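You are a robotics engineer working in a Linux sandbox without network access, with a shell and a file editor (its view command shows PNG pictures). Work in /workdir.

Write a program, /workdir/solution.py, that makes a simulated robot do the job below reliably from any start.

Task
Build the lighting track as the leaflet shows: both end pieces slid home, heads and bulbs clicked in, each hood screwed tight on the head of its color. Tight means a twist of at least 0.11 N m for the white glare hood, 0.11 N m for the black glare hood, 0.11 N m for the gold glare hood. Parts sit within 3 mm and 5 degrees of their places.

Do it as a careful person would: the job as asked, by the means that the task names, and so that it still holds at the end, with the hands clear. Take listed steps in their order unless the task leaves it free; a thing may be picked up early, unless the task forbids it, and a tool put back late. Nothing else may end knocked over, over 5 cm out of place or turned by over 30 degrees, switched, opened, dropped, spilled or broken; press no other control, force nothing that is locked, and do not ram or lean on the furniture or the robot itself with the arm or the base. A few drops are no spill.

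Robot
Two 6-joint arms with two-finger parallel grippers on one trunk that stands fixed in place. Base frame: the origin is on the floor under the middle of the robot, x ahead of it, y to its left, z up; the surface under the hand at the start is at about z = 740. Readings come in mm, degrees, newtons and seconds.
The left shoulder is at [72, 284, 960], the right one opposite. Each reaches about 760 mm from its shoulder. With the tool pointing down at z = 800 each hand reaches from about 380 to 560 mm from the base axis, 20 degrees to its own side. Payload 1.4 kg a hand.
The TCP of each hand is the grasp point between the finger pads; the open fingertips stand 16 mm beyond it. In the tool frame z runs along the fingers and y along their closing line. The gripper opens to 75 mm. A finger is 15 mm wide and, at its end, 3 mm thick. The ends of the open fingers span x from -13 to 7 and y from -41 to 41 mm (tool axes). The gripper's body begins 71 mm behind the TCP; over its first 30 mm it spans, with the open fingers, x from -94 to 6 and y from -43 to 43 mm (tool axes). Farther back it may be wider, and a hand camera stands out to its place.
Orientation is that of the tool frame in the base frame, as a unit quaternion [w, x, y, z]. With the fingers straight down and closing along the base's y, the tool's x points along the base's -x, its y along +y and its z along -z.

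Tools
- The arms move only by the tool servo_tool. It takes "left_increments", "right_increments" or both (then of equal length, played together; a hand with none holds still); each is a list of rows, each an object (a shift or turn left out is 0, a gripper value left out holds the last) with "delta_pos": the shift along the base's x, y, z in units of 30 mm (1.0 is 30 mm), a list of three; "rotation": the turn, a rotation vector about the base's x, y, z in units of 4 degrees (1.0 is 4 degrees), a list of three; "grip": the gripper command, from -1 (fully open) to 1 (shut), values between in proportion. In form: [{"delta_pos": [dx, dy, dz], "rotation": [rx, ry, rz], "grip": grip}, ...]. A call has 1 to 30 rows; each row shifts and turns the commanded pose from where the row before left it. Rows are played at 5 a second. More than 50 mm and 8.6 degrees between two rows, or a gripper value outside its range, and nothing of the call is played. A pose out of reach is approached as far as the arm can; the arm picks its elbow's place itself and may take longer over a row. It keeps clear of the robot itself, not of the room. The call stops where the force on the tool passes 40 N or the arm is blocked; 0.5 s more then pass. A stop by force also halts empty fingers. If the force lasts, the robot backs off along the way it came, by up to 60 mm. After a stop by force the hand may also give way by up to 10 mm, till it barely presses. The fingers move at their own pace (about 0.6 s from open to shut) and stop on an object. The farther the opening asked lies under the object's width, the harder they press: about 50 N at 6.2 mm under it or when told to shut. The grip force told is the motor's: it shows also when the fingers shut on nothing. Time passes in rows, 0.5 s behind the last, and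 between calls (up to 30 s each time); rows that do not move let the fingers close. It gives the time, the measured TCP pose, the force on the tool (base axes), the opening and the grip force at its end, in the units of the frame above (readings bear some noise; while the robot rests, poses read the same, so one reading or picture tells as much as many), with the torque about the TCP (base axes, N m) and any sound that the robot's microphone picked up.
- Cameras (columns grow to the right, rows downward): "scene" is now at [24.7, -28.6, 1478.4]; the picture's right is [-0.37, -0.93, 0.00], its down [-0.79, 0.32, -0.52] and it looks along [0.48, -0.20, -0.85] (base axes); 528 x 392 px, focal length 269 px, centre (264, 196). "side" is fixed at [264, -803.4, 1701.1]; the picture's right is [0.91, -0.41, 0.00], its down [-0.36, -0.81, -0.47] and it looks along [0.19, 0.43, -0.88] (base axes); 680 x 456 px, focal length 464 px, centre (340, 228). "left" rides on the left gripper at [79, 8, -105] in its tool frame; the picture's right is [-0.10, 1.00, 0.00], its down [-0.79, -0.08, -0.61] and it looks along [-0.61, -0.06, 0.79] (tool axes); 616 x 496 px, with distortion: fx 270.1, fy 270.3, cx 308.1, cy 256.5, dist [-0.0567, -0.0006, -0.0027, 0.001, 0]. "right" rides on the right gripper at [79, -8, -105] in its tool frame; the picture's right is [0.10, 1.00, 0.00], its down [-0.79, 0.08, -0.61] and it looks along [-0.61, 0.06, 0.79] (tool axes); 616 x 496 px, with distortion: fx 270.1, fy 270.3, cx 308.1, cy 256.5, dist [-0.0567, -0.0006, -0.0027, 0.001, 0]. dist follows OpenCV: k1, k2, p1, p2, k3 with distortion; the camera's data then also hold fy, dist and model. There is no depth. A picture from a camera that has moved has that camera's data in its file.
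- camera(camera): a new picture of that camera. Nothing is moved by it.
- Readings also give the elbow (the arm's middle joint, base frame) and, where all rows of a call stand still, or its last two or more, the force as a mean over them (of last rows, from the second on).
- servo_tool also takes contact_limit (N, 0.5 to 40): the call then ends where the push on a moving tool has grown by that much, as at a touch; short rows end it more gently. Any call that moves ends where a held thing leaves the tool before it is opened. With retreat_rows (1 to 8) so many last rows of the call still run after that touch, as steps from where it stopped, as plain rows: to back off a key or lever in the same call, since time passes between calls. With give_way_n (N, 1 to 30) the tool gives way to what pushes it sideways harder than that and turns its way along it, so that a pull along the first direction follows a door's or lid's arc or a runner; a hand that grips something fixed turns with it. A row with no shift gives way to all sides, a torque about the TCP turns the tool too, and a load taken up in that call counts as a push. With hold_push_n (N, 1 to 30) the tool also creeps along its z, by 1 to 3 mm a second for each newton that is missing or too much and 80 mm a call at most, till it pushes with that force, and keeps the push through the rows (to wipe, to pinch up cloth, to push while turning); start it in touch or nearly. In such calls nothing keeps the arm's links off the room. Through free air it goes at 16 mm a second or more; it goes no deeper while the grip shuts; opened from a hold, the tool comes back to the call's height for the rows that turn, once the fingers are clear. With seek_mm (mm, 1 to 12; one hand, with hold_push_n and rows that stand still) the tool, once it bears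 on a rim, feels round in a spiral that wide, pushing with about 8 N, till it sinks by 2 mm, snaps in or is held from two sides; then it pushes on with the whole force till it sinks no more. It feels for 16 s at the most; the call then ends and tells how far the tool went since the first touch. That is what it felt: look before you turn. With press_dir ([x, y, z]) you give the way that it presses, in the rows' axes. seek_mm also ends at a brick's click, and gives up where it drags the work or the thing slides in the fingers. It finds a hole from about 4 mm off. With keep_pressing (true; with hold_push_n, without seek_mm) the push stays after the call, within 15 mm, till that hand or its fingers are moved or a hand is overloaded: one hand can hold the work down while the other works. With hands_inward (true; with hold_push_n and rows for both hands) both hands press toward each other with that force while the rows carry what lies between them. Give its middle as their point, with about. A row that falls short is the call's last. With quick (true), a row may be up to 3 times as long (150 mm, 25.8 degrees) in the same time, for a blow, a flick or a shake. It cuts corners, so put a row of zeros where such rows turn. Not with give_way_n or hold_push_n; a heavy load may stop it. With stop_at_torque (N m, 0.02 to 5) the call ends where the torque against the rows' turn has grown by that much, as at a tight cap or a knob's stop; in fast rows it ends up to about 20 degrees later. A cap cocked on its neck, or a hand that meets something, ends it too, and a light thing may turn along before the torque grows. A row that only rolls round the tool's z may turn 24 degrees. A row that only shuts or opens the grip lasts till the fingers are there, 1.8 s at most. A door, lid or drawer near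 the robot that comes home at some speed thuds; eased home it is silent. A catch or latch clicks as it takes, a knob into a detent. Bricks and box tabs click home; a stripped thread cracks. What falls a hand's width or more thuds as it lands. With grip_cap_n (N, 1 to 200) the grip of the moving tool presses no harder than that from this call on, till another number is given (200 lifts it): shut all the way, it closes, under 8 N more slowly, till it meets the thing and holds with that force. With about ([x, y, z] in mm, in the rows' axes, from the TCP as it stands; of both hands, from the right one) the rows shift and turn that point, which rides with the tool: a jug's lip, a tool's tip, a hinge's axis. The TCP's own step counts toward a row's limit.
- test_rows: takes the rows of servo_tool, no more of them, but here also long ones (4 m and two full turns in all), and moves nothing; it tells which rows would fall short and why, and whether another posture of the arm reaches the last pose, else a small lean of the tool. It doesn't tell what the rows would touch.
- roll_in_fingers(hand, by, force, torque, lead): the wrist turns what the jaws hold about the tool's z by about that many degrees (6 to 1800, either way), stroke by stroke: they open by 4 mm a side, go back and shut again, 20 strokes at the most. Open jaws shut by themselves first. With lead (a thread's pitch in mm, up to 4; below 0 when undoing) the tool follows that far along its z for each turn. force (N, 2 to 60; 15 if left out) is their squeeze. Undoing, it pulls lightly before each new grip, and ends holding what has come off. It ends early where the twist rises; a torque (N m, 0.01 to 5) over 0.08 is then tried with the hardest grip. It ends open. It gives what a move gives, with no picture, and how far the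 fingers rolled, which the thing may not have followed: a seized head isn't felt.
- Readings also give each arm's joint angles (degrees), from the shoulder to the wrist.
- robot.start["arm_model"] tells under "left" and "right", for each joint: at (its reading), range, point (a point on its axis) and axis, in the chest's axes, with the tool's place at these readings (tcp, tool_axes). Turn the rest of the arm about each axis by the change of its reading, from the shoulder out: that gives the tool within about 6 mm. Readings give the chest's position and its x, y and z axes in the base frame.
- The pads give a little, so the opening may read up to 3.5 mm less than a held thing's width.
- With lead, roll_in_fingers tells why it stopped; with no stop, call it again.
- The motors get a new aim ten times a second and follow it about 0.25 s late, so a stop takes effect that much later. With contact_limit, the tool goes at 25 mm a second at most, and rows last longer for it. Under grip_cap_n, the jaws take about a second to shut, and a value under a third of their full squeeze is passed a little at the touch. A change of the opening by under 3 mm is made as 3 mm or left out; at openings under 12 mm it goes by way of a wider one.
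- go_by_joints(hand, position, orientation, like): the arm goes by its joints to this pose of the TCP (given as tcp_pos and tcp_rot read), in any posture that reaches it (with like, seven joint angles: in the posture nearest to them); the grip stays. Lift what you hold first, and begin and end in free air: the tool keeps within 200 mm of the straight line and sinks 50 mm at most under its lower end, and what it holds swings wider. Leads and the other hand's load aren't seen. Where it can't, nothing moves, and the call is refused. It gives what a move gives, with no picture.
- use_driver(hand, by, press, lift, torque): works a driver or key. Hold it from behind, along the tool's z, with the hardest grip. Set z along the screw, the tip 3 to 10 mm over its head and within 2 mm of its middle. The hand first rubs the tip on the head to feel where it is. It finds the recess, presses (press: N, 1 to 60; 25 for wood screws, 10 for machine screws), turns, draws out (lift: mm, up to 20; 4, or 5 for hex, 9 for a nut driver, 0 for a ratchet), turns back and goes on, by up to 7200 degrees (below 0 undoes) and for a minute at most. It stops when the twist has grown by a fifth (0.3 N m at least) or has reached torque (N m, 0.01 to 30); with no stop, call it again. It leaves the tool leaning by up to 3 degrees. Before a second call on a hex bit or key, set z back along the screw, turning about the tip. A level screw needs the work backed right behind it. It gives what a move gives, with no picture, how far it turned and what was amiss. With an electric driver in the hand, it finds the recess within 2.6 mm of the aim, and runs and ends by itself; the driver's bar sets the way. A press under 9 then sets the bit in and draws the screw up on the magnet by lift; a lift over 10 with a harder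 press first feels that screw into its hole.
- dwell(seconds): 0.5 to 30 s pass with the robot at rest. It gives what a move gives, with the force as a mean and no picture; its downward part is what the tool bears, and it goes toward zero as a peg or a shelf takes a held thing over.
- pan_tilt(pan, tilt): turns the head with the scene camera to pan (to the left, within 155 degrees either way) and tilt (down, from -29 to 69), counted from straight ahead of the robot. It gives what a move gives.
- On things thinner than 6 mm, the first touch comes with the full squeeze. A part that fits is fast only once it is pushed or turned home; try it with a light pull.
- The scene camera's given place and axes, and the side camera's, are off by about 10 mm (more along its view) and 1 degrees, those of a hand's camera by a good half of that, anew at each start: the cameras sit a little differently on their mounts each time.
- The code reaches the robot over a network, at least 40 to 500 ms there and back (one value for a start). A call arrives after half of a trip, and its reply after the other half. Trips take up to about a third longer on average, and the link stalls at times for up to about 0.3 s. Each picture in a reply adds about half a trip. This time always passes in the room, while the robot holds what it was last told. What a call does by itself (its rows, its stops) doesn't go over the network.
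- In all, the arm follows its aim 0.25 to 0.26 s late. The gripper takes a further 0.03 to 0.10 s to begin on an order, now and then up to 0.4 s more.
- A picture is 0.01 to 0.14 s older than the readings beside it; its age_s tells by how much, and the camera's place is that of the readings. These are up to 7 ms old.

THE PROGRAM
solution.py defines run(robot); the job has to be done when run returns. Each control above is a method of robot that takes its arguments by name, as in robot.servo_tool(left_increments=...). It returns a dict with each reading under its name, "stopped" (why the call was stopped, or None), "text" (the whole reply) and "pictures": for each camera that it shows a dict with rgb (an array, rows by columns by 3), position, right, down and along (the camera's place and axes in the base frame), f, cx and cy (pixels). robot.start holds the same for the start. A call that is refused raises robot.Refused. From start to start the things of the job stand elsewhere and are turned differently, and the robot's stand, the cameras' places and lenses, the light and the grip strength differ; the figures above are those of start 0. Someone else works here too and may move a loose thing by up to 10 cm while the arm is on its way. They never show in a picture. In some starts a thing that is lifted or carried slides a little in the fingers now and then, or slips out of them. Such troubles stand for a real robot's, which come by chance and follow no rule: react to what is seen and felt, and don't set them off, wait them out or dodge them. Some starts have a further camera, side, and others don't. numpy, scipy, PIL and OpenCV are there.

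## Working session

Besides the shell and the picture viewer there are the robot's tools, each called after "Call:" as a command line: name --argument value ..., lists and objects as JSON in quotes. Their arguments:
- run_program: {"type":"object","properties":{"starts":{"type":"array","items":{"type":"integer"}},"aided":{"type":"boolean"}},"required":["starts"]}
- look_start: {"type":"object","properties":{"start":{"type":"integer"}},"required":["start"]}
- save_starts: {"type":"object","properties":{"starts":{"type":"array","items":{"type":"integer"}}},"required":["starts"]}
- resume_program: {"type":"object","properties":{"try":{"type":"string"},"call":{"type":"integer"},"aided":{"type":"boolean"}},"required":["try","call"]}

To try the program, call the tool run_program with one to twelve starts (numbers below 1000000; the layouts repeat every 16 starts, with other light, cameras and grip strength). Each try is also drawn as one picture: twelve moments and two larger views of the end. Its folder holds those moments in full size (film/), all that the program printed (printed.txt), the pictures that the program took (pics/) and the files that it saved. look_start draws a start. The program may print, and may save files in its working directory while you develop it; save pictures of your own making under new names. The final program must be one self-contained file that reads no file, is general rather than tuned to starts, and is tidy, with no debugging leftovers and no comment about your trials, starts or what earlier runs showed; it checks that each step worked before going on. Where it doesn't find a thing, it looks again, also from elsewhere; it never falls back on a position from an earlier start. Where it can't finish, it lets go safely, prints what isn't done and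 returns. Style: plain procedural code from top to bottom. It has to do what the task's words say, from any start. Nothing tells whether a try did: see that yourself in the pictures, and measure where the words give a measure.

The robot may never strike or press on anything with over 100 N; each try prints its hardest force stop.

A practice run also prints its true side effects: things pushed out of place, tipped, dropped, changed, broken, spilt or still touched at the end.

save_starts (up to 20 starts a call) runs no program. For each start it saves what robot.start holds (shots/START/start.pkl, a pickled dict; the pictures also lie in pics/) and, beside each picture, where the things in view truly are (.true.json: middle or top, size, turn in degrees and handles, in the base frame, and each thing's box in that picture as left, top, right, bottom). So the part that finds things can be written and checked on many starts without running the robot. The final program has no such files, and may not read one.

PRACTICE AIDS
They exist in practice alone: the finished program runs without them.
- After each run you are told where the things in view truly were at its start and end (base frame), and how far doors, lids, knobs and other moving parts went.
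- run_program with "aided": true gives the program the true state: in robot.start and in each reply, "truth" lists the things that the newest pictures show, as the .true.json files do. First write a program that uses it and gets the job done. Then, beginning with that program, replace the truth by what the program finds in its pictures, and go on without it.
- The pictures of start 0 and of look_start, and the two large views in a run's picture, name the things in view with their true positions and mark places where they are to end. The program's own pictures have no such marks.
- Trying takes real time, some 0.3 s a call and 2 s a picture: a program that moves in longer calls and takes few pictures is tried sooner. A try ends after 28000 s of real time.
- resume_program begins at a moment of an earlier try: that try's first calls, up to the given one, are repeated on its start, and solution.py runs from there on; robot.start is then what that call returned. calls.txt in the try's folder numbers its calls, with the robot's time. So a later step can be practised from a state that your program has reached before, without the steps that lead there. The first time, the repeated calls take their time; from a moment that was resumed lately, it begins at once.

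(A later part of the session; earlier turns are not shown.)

```bash
cd /workdir; ls src dev; wc -l src/*
```

```text
dev:
ba.py
build.sh
devlog.py
dv.py
e1.py
e2.py
e3.py
e4.py
e5.py
e6.py
e7.py
e8.py
e9.py
em.py
em1.py
em2.py
em3.py
em4.py
ex.py
fg.py
fg2.py
fg3.py
found0.pkl
found1.pkl
found10.pkl
found11.pkl
found12.pkl
found13.pkl
found2.pkl
found4.pkl
found5.pkl
found7.pkl
found8.pkl
found9.pkl
gb.py
k0.py
kin.py
lib.py
mock.py
mods.py
mont.py
plot.py
sh1.py
sh2.py
show.py
t1.py
t10.py
t11.py
t12.py
t13.py
t14.py
t15.py
t16.py
t17.py
t18.py
t19.py
t2.py
t20.py
t21.py
t22.py
t23.py
t24.py
t3.py
t4.py
t5.py
t6.py
t7.py
t8.py
t9.py
vis0.py

src:
s1_geometry.py
s2_shapes.py
s3_vision.py
s4_calibration.py
s5_motion.py
s6_survey.py
s7_finding.py
s8_planning.py
s9_handling.py
  207 src/s1_geometry.py
  150 src/s2_shapes.py
  252 src/s3_vision.py
  124 src/s4_calibration.py
  285 src/s5_motion.py
  171 src/s6_survey.py
  202 src/s7_finding.py
  173 src/s8_planning.py
  128 src/s9_handling.py
 1692 total
```

```bash
cd /workdir; cat src/s1_geometry.py src/s2_shapes.py
```

```text
"""Builds the lighting track: both end pieces, three heads, three bulbs and three hoods.

Lengths are in mm and angles in degrees. Poses are 4x4 matrices, often stacked.
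The work frame has the table top at z = TABLE and is tied to the track. Each arm is
calibrated against the track through its own camera before anything is touched.
"""
import cv2
import numpy as np
from scipy import fft
from scipy.optimize import least_squares
from scipy.spatial import ConvexHull
from scipy.spatial.transform import Rotation

TABLE = 740.0
HANDS = ('left', 'right')
SIDE = {'left': 1, 'right': -1}
COLOURS = ('white', 'black', 'gold')   # order of the heads from the left, as in the leaflet
RANDOM = np.random.default_rng(0)


# ---------------------------------------------------------------- poses

def shift(x, y, z):
    x, y, z = np.broadcast_arrays(x, y, z)
    T = np.zeros(x.shape + (4, 4)) + np.eye(4)
    T[..., :3, 3] = np.stack([x, y, z], -1)
    return T


def offset(v):
    return shift(*np.moveaxis(np.asarray(v, float), -1, 0))


def turn(axis, angle):
    a = np.radians(angle)
    i, j = (axis + 1) % 3, (axis + 2) % 3
    T = np.zeros(np.shape(a) + (4, 4)) + np.eye(4)
    T[..., i, i] = T[..., j, j] = np.cos(a)
    T[..., j, i] = np.sin(a)
    T[..., i, j] = -np.sin(a)
    return T


def rx(angle):
    return turn(0, angle)


def ry(angle):
    return turn(1, angle)


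def rz(angle):
    return turn(2, angle)


def pose(R, p):
    T = offset(p)
    T[..., :3, :3] = R
    return T


def place(T):
    return T[..., :3, 3]


def inverse(T):
    R = np.swapaxes(T[..., :3, :3], -1, -2)
    return pose(R, -(R @ place(T)[..., None])[..., 0])


def apply(T, points):
    points = np.asarray(points, float)
    if points.ndim == 1:
        return T[..., :3, :3] @ points + place(T)
    return points @ np.swapaxes(T[..., :3, :3], -1, -2) + place(T)[..., None, :]


def length(v):
    return np.linalg.norm(v, axis=-1)


def unit(v):
    v = np.asarray(v, float)
    return v / np.maximum(length(v), 1e-12)[..., None]


def nudged(T, step):
    """T shifted by step[:3] and turned about its own origin by the rotation vector step[3:]."""
    step = np.asarray(step, float)
    R = Rotation.from_rotvec(np.radians(step[..., 3:]).reshape(-1, 3)).as_matrix().reshape(step.shape[:-1] + (3, 3))
    return pose(R @ T[..., :3, :3], place(T) + step[..., :3])


def between(A, B):
    """The step that nudges A onto B."""
    R = B[..., :3, :3] @ np.swapaxes(A[..., :3, :3], -1, -2)
    vector = Rotation.from_matrix(R.reshape(-1, 3, 3)).as_rotvec().reshape(R.shape[:-2] + (3,))
    return np.concatenate([place(B) - place(A), np.degrees(vector)], -1)


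def angle_between(a, b):
    return np.degrees(np.arccos(np.clip((unit(a) * unit(b)).sum(-1), -1, 1)))


def grid(*axes):
    """All combinations of the given values, as one flat array for each axis."""
    return [a.ravel() for a in np.meshgrid(*axes, indexing='ij')]


DOWN = ry(180)   # fingers straight down, closing along y


# ---------------------------------------------------------------- arm kinematics

JOINT_LOW = np.array([-148, -88, 20, -88, 2, -118.0])
JOINT_HIGH = np.array([173, 118, 175, 88, 178, 118.0])
WRIST_TO_TOOL = shift(-44, 0, -166.3) @ DOWN
SAG = np.array([0, 0.04, 0.1, 0.3, 1.0, 3.0])   # usual give of the joints, degrees per N m


def shoulder(hand):
    return np.array([60, 300 * SIDE[hand], 960.0])


def arm_frames(hand, q):
    """The frames of the six joints and of the tool."""
    s, q = SIDE[hand], np.moveaxis(q, -1, 0)
    frames = [offset(shoulder(hand)) @ rz(-s * q[0])]
    for link in (shift(20, 0, 0) @ ry(q[1]), shift(0, 0, 264) @ ry(q[2] - 90), shift(245, 0, 60) @ ry(q[3] - 90),
                 shift(0, 0, -74) @ rx(s * (q[4] - 90)), rz(s * q[5]), WRIST_TO_TOOL):
        frames.append(frames[-1] @ link)
    return frames


def nominal_tool(hand, q):
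    return arm_frames(hand, q)[-1]


def nominal_joints(hand, T):
    """Joint angles for a tool pose; a pose out of reach gives an elbow angle below its range."""
    s, W = SIDE[hand], T @ inverse(WRIST_TO_TOOL)
    w = place(W) - shoulder(hand)
    swing = np.degrees(np.arctan2(w[..., 1], w[..., 0]))
    M = rz(-swing) @ W
    pitch = np.arctan2(M[..., 0, 2], M[..., 2, 2])
    out = np.hypot(w[..., 0], w[..., 1]) - 20 + 74 * np.sin(pitch)
    up = w[..., 2] + 74 * np.cos(pitch)
    forearm = np.hypot(245, 60)
    bend = np.arccos(np.clip((out ** 2 + up ** 2 - 264 ** 2 - forearm ** 2) / (2 * 264 * forearm), -1, 1))
    upper = np.degrees(np.arctan2(out, up) - np.arctan2(forearm * np.sin(bend), 264 + forearm * np.cos(bend)))
    elbow = np.degrees(bend + np.arctan2(60, 245))
    return np.stack([-s * swing, upper, elbow, np.degrees(pitch) + 180 - upper - elbow,
                     90 + s * np.degrees(np.arcsin(np.clip(-M[..., 1, 2], -1, 1))),
                     s * np.degrees(np.arctan2(M[..., 1, 0], M[..., 1, 1]))], -1)


def gravity_torques(hand, q):
    frames = arm_frames(hand, q)
    p = [place(f) for f in frames]
    masses = [(1.3, (p[1] + p[2]) / 2, 1), (1.0, (p[2] + p[3]) / 2, 2), (0.45, (p[3] + p[4]) / 2, 3),
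              (0.4, p[4], 4), (0.7, apply(frames[6], [-38, 0, -95]), 5)]
    torques = []
    for j, (axis, sign) in enumerate([(2, 0), (1, 1), (1, 1), (1, 1), (0, SIDE[hand]), (2, SIDE[hand])]):
        moment = sum(9.81e-3 * kg * (centre - p[j]) for kg, centre, last in masses if last >= j)
        torques.append(sign * (moment[..., 0] * frames[j][..., 1, axis] - moment[..., 1] * frames[j][..., 0, axis]))
    return np.stack(torques, -1)


# An arm's errors: its base (0:6), its joints' zeros (6:12), their give (12:18) and its camera's mount (18:24).

def arm_base(hand, errors):
    T = offset(shoulder(hand))
    return nudged(T, errors[..., :6]) @ inverse(T)


def true_tool(hand, q, errors):
    bent = q + errors[..., 6:12] + (SAG + errors[..., 12:18]) * gravity_torques(hand, q)
    return arm_base(hand, errors) @ nominal_tool(hand, bent)


def true_joints(hand, T, errors):
    """The joint readings at which the tool truly stands at T."""
    bent = nominal_joints(hand, inverse(arm_base(hand, errors)) @ T)
    q = bent - errors[6:12]
    q = q - (SAG + errors[12:18]) * gravity_torques(hand, q)
    q[..., 2] = np.where(bent[..., 2] < JOINT_LOW[2], 0, q[..., 2])
    return q


def camera_mount(hand, errors):
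    s = SIDE[hand]
    axes = [[-0.0975 * s, -0.7885, -0.6073], [0.9952, -0.0772 * s, -0.0595 * s], [0, -0.6102, 0.7922]]
    return nudged(pose(Rotation.from_matrix(axes).as_matrix(), [78.9, 8 * s, -104.5]), errors[..., 18:24])


def joint_margin(q):
    return np.minimum(q - JOINT_LOW, JOINT_HIGH - q).min(-1)


def jacobian(hand, q):
    """How the tool shifts (mm) and turns (degrees) for each degree of each joint; a column for each joint."""
    return between(nominal_tool(hand, q), nominal_tool(hand, q + 0.01 * np.eye(6))).T / 0.01


def joint_torques(hand, q, force, torque=(0, 0, 0)):
    """The joints' torques (N m) that make the tool bear on something with this force (N) and torque (N m)."""
    return np.r_[np.degrees(force) / 1000, torque] @ jacobian(hand, q)


# ---------------------------------------------------------------- shapes
# A model is a list of convex solids and flat marks. Each row of its edges holds a point,
# the edge's direction, the normals of the two faces that meet there, and their rounding.

EDGE_STEP = 3.0
UP = (0, 0, 1.0)


def line_edge(a, b, n1, n2, rounding=0.0, step=EDGE_STEP):
    a, b = np.asarray(a, float), np.asarray(b, float)
    count = max(2, int(length(b - a) / step))
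    t = (np.arange(count)[:, None] + 0.5) / count
    return np.hstack([a + t * (b - a), np.tile(np.r_[unit(b - a), n1, n2, rounding], (count, 1))])


def ring_edge(r, z, n1, n2, x=0.0):
    a = np.linspace(0, 2 * np.pi, max(8, int(2 * np.pi * r / EDGE_STEP)), endpoint=False)
    c, s, one = np.cos(a), np.sin(a), np.ones(len(a))
    return np.c_[x + r * c, r * s, z * one, -s, c, 0 * one,
                 n1[0] * c, n1[0] * s, n1[1] * one, n2[0] * c, n2[0] * s, n2[1] * one, 0 * one]


def box(x0, x1, y0, y1, z0, z1, tone, rounding=0.0, step=EDGE_STEP):
    ends = np.array([[x0, y0, z0], [x1, y1, z1]], float)
    core = ends + [[rounding], [-rounding]]
    edges = []
    for k, u, v in zip(*grid((0, 1, 2), (0, 1), (0, 1))):
        i, j = (k + 1) % 3, (k + 2) % 3
        line = core.copy()
        line[:, i], line[:, j] = core[u, i], core[v, j]
        edges.append(line_edge(*line, np.eye(3)[i] * (2 * u - 1), np.eye(3)[j] * (2 * v - 1), rounding, step))
    planes = np.c_[np.vstack([-np.eye(3), np.eye(3)]), np.r_[-ends[0], ends[1]] - 0.4 * rounding]
    return dict(edges=np.vstack(edges), hull=np.stack(grid(*ends.T), -1), planes=planes, cones=[], tone=tone)


def lathe(profile, tone):
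    """A convex solid turned about z; the profile lists (radius, z) from the bottom up."""
    p = np.array(profile, float)
    d = np.diff(p, axis=0)
    normals = np.vstack([[0, -1], unit(np.c_[d[:, 1], -d[:, 0]]), [0, 1]])
    a = np.arange(16) * np.pi / 8
    c, s = np.cos(a), np.sin(a)
    planes = [np.c_[n[0] * c, n[0] * s, n[1] + 0 * c, 0.98 * n[0] * r + n[1] * z + 0 * c]
              for (r, z), n in zip(p, normals[1:-1])]
    return dict(edges=np.vstack([ring_edge(r, z, normals[i], normals[i + 1]) for i, (r, z) in enumerate(p)]),
                hull=np.vstack([np.c_[r * c, r * s, z + 0 * c] for r, z in p]),
                planes=np.vstack(planes + [[0, 0, -1, -p[0, 1]], [0, 0, 1, p[-1, 1]]]),
                cones=[np.r_[p[i], p[i + 1], normals[i + 1]] for i in range(len(d))], tone=tone)


def wedge(corners, tone='black'):
    return dict(edges=np.zeros((0, 13)), hull=np.array(corners, float), cones=[], tone=tone,
                planes=np.unique(ConvexHull(corners).equations.round(6), axis=0) * [1, 1, 1, -1])


def slot_mark(x, y, half_x, half_y, z, tone):
    c = [(x + i * half_x, y + j * half_y, z) for i, j in ((-1, -1), (1, -1), (1, 1), (-1, 1))]
    return dict(edges=np.vstack([line_edge(c[i - 1], c[i], UP, UP) for i in range(4)]), facing=1, tone=tone)


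def disc_mark(r, z, tone, x=0.0, facing=1):
    return dict(edges=ring_edge(r, z, (0, facing), (0, facing), x), facing=facing, tone=tone)


def model(solids, marks=()):
    hull = np.vstack([s['hull'] for s in solids])
    return dict(solids=solids, marks=marks, hull=hull, radius=length(hull).max(),
                edges=np.vstack([s['edges'] for s in [*solids, *marks]]),
                cones=np.array([c for s in solids for c in s['cones']]).reshape(-1, 6),
                planes=np.vstack([s['planes'] for s in solids]),
                first=np.cumsum([0] + [len(s['planes']) for s in solids[:-1]]))


TRACK_TOP, BOARD_TOP, TRACK_HALF, SLOT_PITCH = 32.0, 12.0, 190.0, 110.0


def make_model(kind, colour='white'):
    if kind == 'track':
        return model([box(-37.5, 37.5, -280, 280, 0, BOARD_TOP, 'wood', step=6),
                      box(-18, 18, -TRACK_HALF, TRACK_HALF, BOARD_TOP, TRACK_TOP, 'white', step=6)],
                     [slot_mark(0, k * SLOT_PITCH, 6.9, 25.3, TRACK_TOP, 'black') for k in (-1, 0, 1)])
    if kind == 'head block':
        return model([box(-140, 140, -30, 30, -11, 11, 'wood', step=6)],
                     [slot_mark(95 * k, 0, 26.35, 7.25, 11, 'any') for k in (-1, 0, 1)])
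    if kind == 'bulb block':
        return model([box(-105, 105, -27.5, 27.5, -11, 11, 'wood', step=6)],
                     [disc_mark(10.4, 11, 'any', 80 * k) for k in (-1, 0, 1)])
    if kind == 'leaflet':
        stand = [(x, y, z) for x in (-208, 208) for y, z in ((-146, -3), (146, -3), (-63, -173))]
        return model([box(-210, 210, -148, 148, -2, 0, 'white', step=8), wedge(stand, 'white')])
    if kind == 'feed':
        return model([box(-36, 20.2, -18, 18, -13, 13, 'white', 1.5), box(20.2, 36, -14.25, 14.25, -8.3, 2.6, 'white')],
                     [disc_mark(8.9, 13, 'any', -16.1), disc_mark(3, 13.3, 'any', 8.1)])
    if kind == 'cap':
        return model([box(-3.1, 19, -18, 18, -13, 13, 'white', 1.5), box(-19, -3.1, -14.25, 14.25, -8.3, 2.6, 'white')])
    if kind == 'head':
        return model([box(-25, 25, -5.85, 5.85, -44.5, -34, 'black'), box(-31, 31, -16.1, 16.1, -34, -13.6, colour, 2),
                      lathe([(7, -13.6), (7, 3.9)], colour), lathe([(24.8, 3.9), (29, 7.9), (29, 36.1)], colour),
                      lathe([(24.9, 36.1), (24.9, 44.5)], colour)], [disc_mark(22.8, 44.5, colour)])
    if kind == 'bulb':
        return model([lathe([(9.1, -25.5), (9.1, -11.3)], 'white'), lathe([(9.5, -11.3), (25, 10.6), (25, 25)], 'white')],
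                     [disc_mark(22.5, 25, 'white'), disc_mark(6.9, 25.3, 'gold')])
    return model([lathe([(29, -23), (29, 23)], colour)], [disc_mark(22.2, 23, 'any'), disc_mark(25, -23, 'any', facing=-1)])


def gripper_model(width):
    """The fingers and the gripper's body, in the tool frame."""
    solids = [box(-94, 9, -width / 2 - 28, width / 2 + 28, -200, -56, 'black', step=200)]
    tip = [(6.6, 0, 16), (6.6, 2.6, 16), (-5, 0, 16), (-5, 2.6, 16)]
    knee = [(6.6, 0, -13), (6.6, 7.8, -13), (-29, 0, -13), (-29, 7.8, -13)]
    root = [(7, 0, -57), (7, 26, -57), (-70, 0, -57), (-70, 26, -57)]
    for s in (1, -1):
        solids += [wedge((np.array(c) + [0, width / 2, 0]) * [1, s, 1]) for c in (tip + knee, knee + root)]
    return model(solids)


def gap(shape, points):
    """How far points (in the model's frame) lie outside the model; never more than the true distance."""
    beyond = points.astype(np.float32) @ shape['planes'][:, :3].T.astype(np.float32) - shape['planes'][:, 3].astype(np.float32)
    return np.maximum.reduceat(beyond, shape['first'], axis=-1).min(-1)


def hidden(shape, eye, points, grow=0.0):
    """Which points the model hides from the eye, all in the model's frame."""
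    distance, normals = length(points - eye), shape['planes'][:, :3]
    slope = unit(points - eye) @ normals.T
    slope[abs(slope) < 1e-9] = 1e-9
    t = (shape['planes'][:, 3] + grow - normals @ eye) / slope
    enter = np.maximum.reduceat(np.where(slope < 0, t, 0), shape['first'], axis=1)
    leave = np.minimum.reduceat(np.where(slope > 0, t, 1e9), shape['first'], axis=1)
    return (enter + 1 < np.minimum(leave, distance[:, None])).any(1)


def outline(shape, eye):
    """Points and directions of the edges and contours that face the eye, in the model's frame."""
    e = shape['edges']
    n1, n2, ray = e[:, 6:9], e[:, 9:12], unit(eye - e[:, :3])
    a, b = (n1 * ray).sum(1), (n2 * ray).sum(1)
    out = unit(np.where(((a > 0) != (b > 0))[:, None], n1 * abs(b)[:, None] + n2 * abs(a)[:, None], n1 + n2))
    rows = [np.c_[e[:, :3] + out * e[:, 12:], e[:, 3:6]][np.maximum(a, b) > 0.08]]
    for r0, z0, r1, z1, nr, nz in shape['cones']:
        cosine = (r0 - nz * (eye[2] - z0) / nr) / max(np.hypot(eye[0], eye[1]), 1e-6)
        if abs(cosine) < 0.97:
            for bearing in np.arctan2(eye[1], eye[0]) + np.array([1, -1]) * np.arccos(cosine):
                u = np.array([np.cos(bearing), np.sin(bearing), 0])
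                rows.append(line_edge(r0 * u + [0, 0, z0], r1 * u + [0, 0, z1], UP, UP)[:, :6])
    rows = np.vstack(rows)
    return rows[:, :3], rows[:, 3:]
```

```bash
cd /workdir; cat src/s3_vision.py src/s4_calibration.py
```

```text
# ---------------------------------------------------------------- pictures
# A thing is a dict with its name, kind, colour, model and pose T (None while it is not found).

THINGS = {}
TABLE_COLOUR = {}   # for each camera
TONES = ('white', 'black', 'gold', 'wood', 'table')


def known_things(*left_out):
    return [t for t in THINGS.values() if t['T'] is not None and not any(t is o for o in left_out)]


def project(view, points):
    """Pixels and depths of points."""
    X = (np.asarray(points, float) - place(view['T'])) @ view['T'][:3, :3]
    return view['centre'] + view['f'] * X[..., :2] / np.maximum(X[..., 2:], 1), X[..., 2]


def ray(view, pixels):
    xy = (np.asarray(pixels, float) - view['centre']) / view['f']
    return unit(np.concatenate([xy, np.ones(xy.shape[:-1] + (1,))], -1) @ view['T'][:3, :3].T)


def on_level(view, pixels, z):
    r = ray(view, pixels)
    return place(view['T']) + r * ((z - view['T'][2, 3]) / np.minimum(r[..., 2], -0.01))[..., None]


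def sample(image, pixels):
    h, w = image.shape[:2]
    u = np.clip(np.round(pixels), 0, [w - 1, h - 1]).astype(int)
    return image[u[..., 1], u[..., 0]]


def in_sight(view, points):
    pixels, depth = project(view, points)
    return (depth > 20) & sample(view['clear'], pixels)


def ramp(x, low, high):
    return np.clip(2 * (x - low) / (high - low) - 1, -1, 1)


def sort_tones(view):
    """How well each pixel suits each tone, from -100 to 100; colours count against the table's."""
    image = cv2.GaussianBlur(view['rgb'].astype(np.float32), (0, 0), 0.9) + 3
    colour = np.log(np.dstack([image[..., 0] / image[..., 1], image[..., 1] / image[..., 2], image.mean(2)]))
    if view['camera'] not in TABLE_COLOUR:
        spots = np.stack(grid(np.arange(220, 800, 8), np.arange(-700, 700, 8), TABLE), -1)
        seen = sample(colour, project(view, spots[in_sight(view, spots)])[0])
        ruddy = seen[:, 0] - seen[:, 1]
        TABLE_COLOUR[view['camera']] = np.median(seen[ruddy > np.percentile(ruddy, 85) - 0.12], 0).astype(np.float32)
    red, yellow, light = np.moveaxis(colour - TABLE_COLOUR[view['camera']], -1, 0)
    plain = ramp(yellow, 0.2, 0.13)
    grey = np.minimum(ramp(red, -0.08, -0.16), plain)
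    tones = [np.minimum(grey, ramp(light, -0.8, -0.3)),
             np.maximum(np.minimum(grey, ramp(light, 0, -0.4)), np.minimum(ramp(light, -0.9, -1.4), ramp(yellow, 0.5, 0.3))),
             ramp(yellow, 0.42, 0.62),
             np.minimum(ramp(yellow, 0.09, 0.16), ramp(yellow, 0.65, 0.5)),
             np.minimum(np.minimum(-grey, plain), ramp(light, -1.4, -0.9))]
    view['tones'] = {name: (100 * t).astype(np.int8) for name, t in zip(TONES, tones)}


def make_view(picture, camera):
    """A picture without lens distortion, with the camera's pose as the robot gives it."""
    rgb, f = np.ascontiguousarray(picture['rgb']), picture['f']
    centre = np.array([picture['cx'], picture['cy']]) - 0.5
    inside = np.ones(rgb.shape[:2], np.uint8)
    if picture.get('dist') is not None:
        lens = np.array([[f, 0, centre[0]], [0, picture['fy'], centre[1]], [0, 0, 1]])
        centre = centre + [30, 25]
        straight = np.array([[f, 0, centre[0]], [0, f, centre[1]], [0, 0, 1]])
        maps = cv2.initUndistortRectifyMap(lens, np.array(picture['dist'], float), None, straight,
                                           (rgb.shape[1] + 60, rgb.shape[0] + 50), cv2.CV_32FC1)
        rgb = cv2.remap(rgb, *maps, cv2.INTER_CUBIC, borderMode=cv2.BORDER_REPLICATE)
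        inside = cv2.remap(inside, *maps, cv2.INTER_NEAREST)
    inside = cv2.erode(inside, np.ones((7, 7), np.uint8), borderValue=0) > 0
    axes = Rotation.from_matrix(np.c_[picture['right'], picture['down'], picture['along']]).as_matrix()
    return dict(camera=camera, rgb=rgb, f=f, centre=centre, inside=inside, clear=inside, T=pose(axes, picture['position']))


def polygon(view, corners):
    """The picture of a convex body, cut off close to the camera; None if it lies behind."""
    pixels, depth = project(view, corners)
    depth = depth - 12
    if depth.min() > 0:
        return pixels
    if depth.max() <= 0:
        return None
    i, j = grid(np.nonzero(depth > 0)[0], np.nonzero(depth <= 0)[0])
    cuts = corners[i] + (corners[j] - corners[i]) * (depth[i] / (depth[i] - depth[j]))[:, None]
    return project(view, np.vstack([corners[depth > 0], cuts]))[0]


def paint(canvas, view, shape, T, inks, origin=0.0, scale=1.0):
    """Paints a model's solids from back to front, each tone with its ink."""
    eye = (place(view['T']) - place(T)) @ T[:3, :3]
    solids = sorted(shape['solids'], key=lambda s: -abs((s['hull'][0, 2] + s['hull'][-1, 2]) / 2 - eye[2]))
    patches = [(s['hull'], s['tone']) for s in solids]
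    patches += [(m['edges'][:, :3], m['tone']) for m in shape['marks'] if m['facing'] * (eye[2] - m['edges'][0, 2]) > 0]
    for corners, tone in patches:
        pixels = polygon(view, apply(T, corners))
        if pixels is not None:
            points = np.round(((pixels - origin + 0.5) * scale - 0.5) * 16).astype(np.int32)
            cv2.fillConvexPoly(canvas, cv2.convexHull(points), inks[tone], cv2.LINE_8, 4)


def mask_gripper(view):
    covered = np.zeros(view['inside'].shape, np.uint8)
    paint(covered, view, gripper_model(view['width']), view['tool'], {'black': 1})
    view['clear'] = view['inside'] & (cv2.dilate(covered, np.ones((7, 7), np.uint8)) == 0)


def evidence(view, others):
    """For each tone, how far each pixel speaks for a thing of that tone that is not one of the others."""
    explained = np.zeros(view['clear'].shape, bool)
    for tone in TONES[:4]:
        inks = {t: int(t in (tone, 'any') or (t, tone) == ('white', 'black')) for t in (*TONES, 'any')}
        covered = np.zeros(explained.shape, np.uint8)
        for other in others:
            if any(inks[s['tone']] for s in other['model']['solids']):
                paint(covered, view, other['model'], other['T'], inks)
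        explained |= (cv2.dilate(covered, np.ones((5, 5), np.uint8)) > 0) & (view['tones'][tone] > -30)
    return {tone: np.where(explained, np.float32(-0.15), view['tones'][tone] * np.float32(0.01)) * view['clear']
            for tone in TONES[:4]}


def match(view, maps, shape, poses, reach, detail=45):
    """Swings each pose about the camera by up to reach pixels to suit the picture; gives them best first, with scores."""
    tones = sorted({s['tone'] for s in [*shape['solids'], *shape['marks']]} - {'any'})
    inks = {t: tuple(float(t == name) for name in tones) for t in (*tones, 'any')}
    size = np.array(view['clear'].shape[::-1])
    pixels = project(view, apply(poses, shape['hull']))[0].reshape(-1, 2)
    low, high = np.clip(pixels.min(0) - 1, -reach, size), np.clip(pixels.max(0) + 1, 0, size + reach)
    step = max(1, int(round((high - low).max() / detail)))
    slide, low = int(np.ceil(reach / step)), np.floor(low).astype(int)
    cells = np.maximum(np.ceil((high - low) / step).astype(int), 2)
    move = np.float32([[1, 0, slide * step - low[0]], [0, 1, slide * step - low[1]]])
    field = np.dstack([cv2.resize(cv2.warpAffine(maps[t], move, tuple((cells + 2 * slide) * step), flags=cv2.INTER_NEAREST),
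                                  tuple(cells + 2 * slide), interpolation=cv2.INTER_AREA) for t in tones])
    found, scores = [], []
    for T in poses:
        canvas = np.zeros((2 * cells[1], 2 * cells[0], len(tones)), np.float32)
        paint(canvas, view, shape, T, inks, low, 2 / step)
        table = cv2.matchTemplate(field, cv2.resize(canvas, tuple(cells), interpolation=cv2.INTER_AREA), cv2.TM_CCORR)
        _, score, _, where = cv2.minMaxLoc(table)
        middle = (low + high) / 2
        target = middle + (np.array(where) - slide) * step
        eye = offset(place(view['T']))
        swing = np.degrees(np.cross(ray(view, middle), ray(view, target)))
        found.append(nudged(eye, np.r_[0, 0, 0, swing]) @ inverse(eye) @ T)
        scores.append(score * step ** 2)
    order = np.argsort(scores)[::-1]
    return np.array(found)[order], np.array(scores)[order]


def edge_points(view, points, directions):
    """Pixels and picture normals of edge points; those seen end-on are left out."""
    pixels, depth = project(view, points)
    along = project(view, points + 0.5 * directions)[0] - pixels
    keep = length(along) * depth / view['f'] > 0.12
    return dict(X=points[keep], pixels=pixels[keep], depth=depth[keep], normal=unit(along[keep])[:, ::-1] * [1, -1])


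def visible_edges(view, shape, T, others):
    eye = apply(inverse(T), place(view['T']))
    points, directions = outline(shape, eye)
    X = apply(T, points)
    keep = np.nonzero(in_sight(view, X))[0]
    if len(keep):
        keep = keep[~hidden(shape, eye, points[keep])]
    for other in others:
        back = inverse(other['T'])
        sight = place(other['T']) - place(view['T'])
        aside = length(np.cross(sight, unit(place(T) - place(view['T']))))
        if len(keep) and aside < other['model']['radius'] + shape['radius']:
            keep = keep[~hidden(other['model'], apply(back, place(view['T'])), apply(back, X[keep]), 0.3)]
    return edge_points(view, X[keep], directions[keep] @ T[:3, :3].T)


def search_edges(view, edges, reach):
    """For each edge point, the way in pixels to the likeliest edge across it, and that edge's weight."""
    if 'smooth' not in view:
        view['smooth'] = cv2.GaussianBlur(view['rgb'].astype(np.float32), (0, 0), 0.7)
    steps = np.arange(-np.ceil(reach) - 2, np.ceil(reach) + 2.1, 0.5)
    normal = edges['normal']
    profile = 0
    for aside in (-1.3, 0, 1.3):
        line = (edges['pixels'] + aside * normal[:, ::-1] * [-1, 1])[:, None] + steps[:, None] * normal[:, None]
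        profile = profile + cv2.remap(view['smooth'], line.astype(np.float32), None, cv2.INTER_LINEAR,
                                      borderMode=cv2.BORDER_REPLICATE) / 3
    slope = length(profile[:, 2:] - profile[:, :-2])
    steps, middle = steps[2:-2], slope[:, 1:-1]
    strength = middle * np.clip(np.sqrt(90 / (profile[:, 2:-2].mean(2) + 10)), 0.8, 1.6)
    peak = (middle >= slope[:, :-2]) & (middle > slope[:, 2:]) & (strength > 3.5)
    score = peak * np.minimum(strength, 25) ** 0.7 * np.exp(-0.5 * (steps / (0.6 * reach)) ** 2)
    i, j = np.arange(len(score)), score.argmax(1)
    a, b, c = slope[i, j], slope[i, j + 1], slope[i, j + 2]
    weight = (score[i, j] > 0) * np.clip(strength[i, j] / 14, 0, 1) ** 2
    return np.where(weight > 0, steps[j] + 0.25 * (a - c) / np.minimum(a - 2 * b + c, -1e-6), 0), weight


def edge_equations(view, edges, reach, origin):
    """Normal equations for a nudge about origin that lays the edges on the picture's, and how many lie on it now."""
    if not len(edges['X']):
        return np.zeros((6, 6)), np.zeros(6), np.zeros(2)
    miss, weight = search_edges(view, edges, reach)
    hits = np.array([(np.sqrt(weight) * (abs(miss) < np.maximum(0.9, 0.8 * view['f'] / edges['depth']))).sum(), len(miss)])
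    weight = weight / (1 + (miss / (0.25 * reach + 0.1)) ** 2) ** 2 * np.minimum(1, view['f'] / edges['depth'])
    xy, normal = (edges['pixels'] - view['centre']) / view['f'], edges['normal']
    pull = (np.c_[normal, -(normal * xy).sum(1)] * (view['f'] / edges['depth'])[:, None]) @ view['T'][:3, :3].T
    J = np.c_[pull, np.radians(np.cross(edges['X'] - origin, pull))]
    return J.T @ (J * weight[:, None]), J.T @ (weight * miss), hits


def fit_edges(view, shape, T, prior, stiffness, others, reaches=(6, 4, 3, 2, 2)):
    """Lays the model's edges on the picture, held towards the prior pose with the given 6x6 stiffness."""
    for reach in reaches:
        H, b, hits = edge_equations(view, visible_edges(view, shape, T, others), reach, place(T))
        T = nudged(T, np.linalg.solve(H + stiffness, b - stiffness @ between(prior, T)))
    return dict(T=T, info=H, support=hits[0] / max(hits[1], 1), count=hits[1])


def fit_jointly(views, shape, T, stiffness, others, reaches=(7, 5, 3, 2, 2)):
    """Like fit_edges for several views, each of which may see the thing a little off, as its camera's pose is."""
    slack, prior, local = spring(1.5, 1.5, 1.5, 0.4, 0.4, 0.4), T, [T] * len(views)
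    for reach in reaches:
        terms = [edge_equations(v, visible_edges(v, shape, L, others), reach, place(L)) for v, L in zip(views, local)]
        H, b, hits = (np.array(column) for column in zip(*terms))
        b = b[..., None] + H @ between(T, np.array(local))[..., None]
        give = np.linalg.inv(H + slack)
        info = (slack @ give @ H).sum(0)
        step = np.linalg.solve(info + stiffness, (slack @ give @ b).sum(0)[:, 0] - stiffness @ between(prior, T))
        local = nudged(T, (give @ (b + slack @ step[:, None]))[..., 0])
        T = nudged(T, step)
    return dict(T=T, info=info, local=local, support=hits[:, 0].sum() / max(hits[:, 1].sum(), 1), count=hits[:, 1].sum())


def spring(*spreads):
    """Stiffness for given spreads: three in mm, then three in degrees."""
    return np.diag(1 / np.square(spreads, dtype=float))


def agreement(view, maps, shape, T):
    """The summed evidence under the model's picture, and the number of pixels that tell."""
    inks = {t: i + 1 for i, t in enumerate(TONES[:4])}
    canvas = np.zeros(view['clear'].shape, np.uint8)
    paint(canvas, view, shape, T, {**inks, 'any': 0})
    values = np.concatenate([maps[t][canvas == inks[t]] for t in inks])
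    return np.array([values.sum(), (abs(values) > 0.2).sum(), len(values)])


# ---------------------------------------------------------------- calibration

ERROR_SPREAD = np.r_[20, 20, 10, 1.5, 1.5, 2, [3.0] * 6, 0.4 * SAG + 1e-3, [5.0] * 3, [0.35] * 3]
ARM = {h: dict(errors=np.zeros(24), covariance=np.diag(ERROR_SPREAD ** 2), sightings=[], fingers=None) for h in HANDS}
FINGER_EDGES = ([(6.5, 2.93, 13), (6.45, 7.45, -12), (6.6, 10.09, -19), (6.75, 23.6, -52)],
                [(-6.5, 0.1, 13), (-19.3, 0.1, -2), (-47.6, 2.06, -33)])


def true_camera(hand, q, errors):
    return true_tool(hand, q, errors) @ camera_mount(hand, errors)


def pose_view(view):
    """Gives a hand's view the pose that the arm's calibration tells."""
    hand = view['camera']
    view['tool'] = true_tool(hand, view['q'], ARM[hand]['errors'])
    view['T'] = view['tool'] @ camera_mount(hand, ARM[hand]['errors'])
    mask_gripper(view)


def fit_fingers(view):
    """Finds where the camera sits on the hand from the outline of the open fingers."""
    hand = view['camera']
    lines = [(line_edge(a, b, UP, UP, step=2), s, s * (1 - 2 * k)) for k, edge in enumerate(FINGER_EDGES)
             for a, b in zip(edge, edge[1:]) for s in (1, -1)]
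    points = np.vstack([(e[:, :3] + [0, view['width'] / 2, 0]) * [1, s, 1] for e, s, _ in lines])
    directions = np.vstack([e[:, 3:6] * [1, s, 1] * outward for e, s, outward in lines])
    nominal = camera_mount(hand, np.zeros(24))
    local = {**view, 'T': nominal}
    red = cv2.GaussianBlur(np.log(view['rgb'][..., 0] + np.float32(10)), (0, 0), 1.4)
    rise = np.dstack([cv2.Sobel(red, -1, 1, 0), cv2.Sobel(red, -1, 0, 1)]) / 8
    edges = edge_points(local, points[::2], directions[::2])
    moves = np.stack(grid(*[np.arange(-14, 14.1, 1.0)] * 3), -1)
    contrast = (sample(rise, project(local, edges['X'] - moves[:, None])[0]) * edges['normal']).sum(-1)
    local['T'] = offset(moves[np.clip(contrast, 0, 0.08).mean(1).argmax()]) @ nominal
    stiffness = spring(*ERROR_SPREAD[18:])
    for reach in (4, 3, 2, 2, 1.5):
        H, b, hits = edge_equations(local, edge_points(local, points, directions), reach, place(local['T']))
        local['T'] = nudged(local['T'], np.linalg.solve(H + stiffness, -b - stiffness @ between(nominal, local['T'])))
    best = ARM[hand]['fingers']
    if hits[0] / hits[1] > (best['support'] if best else 0.5):
        ARM[hand]['fingers'] = dict(support=hits[0] / hits[1], step=between(nominal, local['T']),
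                                    weight=whitener(H, [0.25] * 3 + [0.05] * 3))


def whitener(info, floor):
    """Weights for a pose measured with the given information, and never better than the floor."""
    covariance = np.linalg.inv(info + 1e-6 * np.eye(6)) + np.diag(np.square(floor))
    return np.linalg.inv(np.linalg.cholesky(covariance))


def solve_arm(hand):
    arm, track = ARM[hand], THINGS['track']['T']

    def misfit(errors):
        terms = [errors / ERROR_SPREAD]
        if arm['fingers']:
            terms.append(arm['fingers']['weight'] @ (errors[18:] - arm['fingers']['step']))
        if arm['sightings']:
            q, camera, seen, weight = (np.array(column) for column in zip(*arm['sightings']))
            expected = camera @ inverse(true_camera(hand, q, errors)) @ track
            terms.append((weight @ between(seen, expected)[..., None]).ravel())
        return np.concatenate(terms)

    result = least_squares(misfit, arm['errors'], x_scale=ERROR_SPREAD, loss='soft_l1', f_scale=3)
    arm['errors'], arm['covariance'] = result.x, np.linalg.inv(result.jac.T @ result.jac)


def camera_spread(hand, q):
    """Covariance of the camera's pose at the joint angles q, as the calibration stands."""
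    arm = ARM[hand]
    moved = true_camera(hand, q[..., None, :], arm['errors'] + np.diag(ERROR_SPREAD) * 0.01)
    J = between(true_camera(hand, q, arm['errors'])[..., None, :, :], moved) / (0.01 * ERROR_SPREAD[:, None])
    return np.swapaxes(J, -1, -2) @ arm['covariance'] @ J + np.diag([0.5] * 3 + [0.02] * 3)


def sight_track(view):
    """Finds the track in a hand's view and adds that to the arm's calibration."""
    hand, track = view['camera'], THINGS['track']
    spread = camera_spread(hand, view['q'])
    cameras = nudged(view['T'], RANDOM.multivariate_normal(np.zeros(6), 1.5 * spread, 60))
    poses = view['T'] @ inverse(cameras) @ track['T']
    middles = project(view, place(poses))[0]
    reach = min(3 * middles.std(0).max() + 4, 70)
    maps = evidence(view, [])
    for shrink in (0.5, 0.25, 0.12):
        best = match(view, maps, track['model'], poses, reach, detail=110)[0][:4]
        cameras = nudged(view['T'], RANDOM.multivariate_normal(np.zeros(6), shrink ** 2 * spread, (12, 4)))
        poses, reach = np.concatenate([best, (view['T'] @ inverse(cameras) @ best).reshape(-1, 4, 4)]), reach * 0.5 + 2
    fits = [fit_edges(view, track['model'], T, T, spring(15, 15, 15, 3, 3, 3), [], (8, 6, 4, 3, 2, 2)) for T in best]
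    fit = max(fits, key=lambda f: f['support'])
    if fit['support'] > 0.5 and fit['count'] > 120:
        ARM[hand]['sightings'].append((view['q'], view['T'], fit['T'], whitener(0.3 * fit['info'], [0.7] * 3 + [0.1] * 3)))
        solve_arm(hand)
        pose_view(view)
        return True
    return False


def find_track(view):
    """Finds the track on its board in the head camera's picture."""
    track = THINGS['track']
    x, y = np.meshgrid(np.arange(150, 900, 5.0), np.arange(-900, 900, 5.0))
    pixels = project(view, np.dstack([x, y, 0 * x + TABLE + 20]))[0].astype(np.float32)
    maps = evidence(view, [])
    above = np.dstack([cv2.remap(m, pixels, None, cv2.INTER_LINEAR)
                       for m in (maps['wood'], np.maximum(maps['white'], maps['black']), view['tones']['table'] * np.float32(0.01))])
    candidates = []
    for yaw in range(-45, 46, 3):
        u, v = np.meshgrid(np.arange(-300, 301, 5.0), np.arange(-300, 301, 5.0))
        local = abs(apply(rz(-yaw), np.dstack([u, v, 0 * u])))
        rail, board, margin = ((local[..., 0] < a) & (local[..., 1] < b) for a, b in ((18, TRACK_HALF), (37.5, 280), (52, 295)))
        kernel = np.dstack([board & ~rail, 2 * rail, margin & ~board]).astype(np.float32)
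        score = sum(cv2.filter2D(above[..., k], -1, kernel[..., k], borderType=cv2.BORDER_CONSTANT) for k in range(3))
        i = np.unravel_index(score.argmax(), score.shape)
        candidates.append((score[i] / kernel.sum(), x[i], y[i], yaw))
    score, x, y, yaw = max(candidates)
    if score < 0.25:
        return False
    T = shift(x, y, TABLE) @ rz(yaw)
    track['T'] = fit_edges(view, track['model'], T, T, spring(8, 8, 0.01, 0.01, 0.01, 2), [], (2, 2, 1.5))['T']
    return True
```

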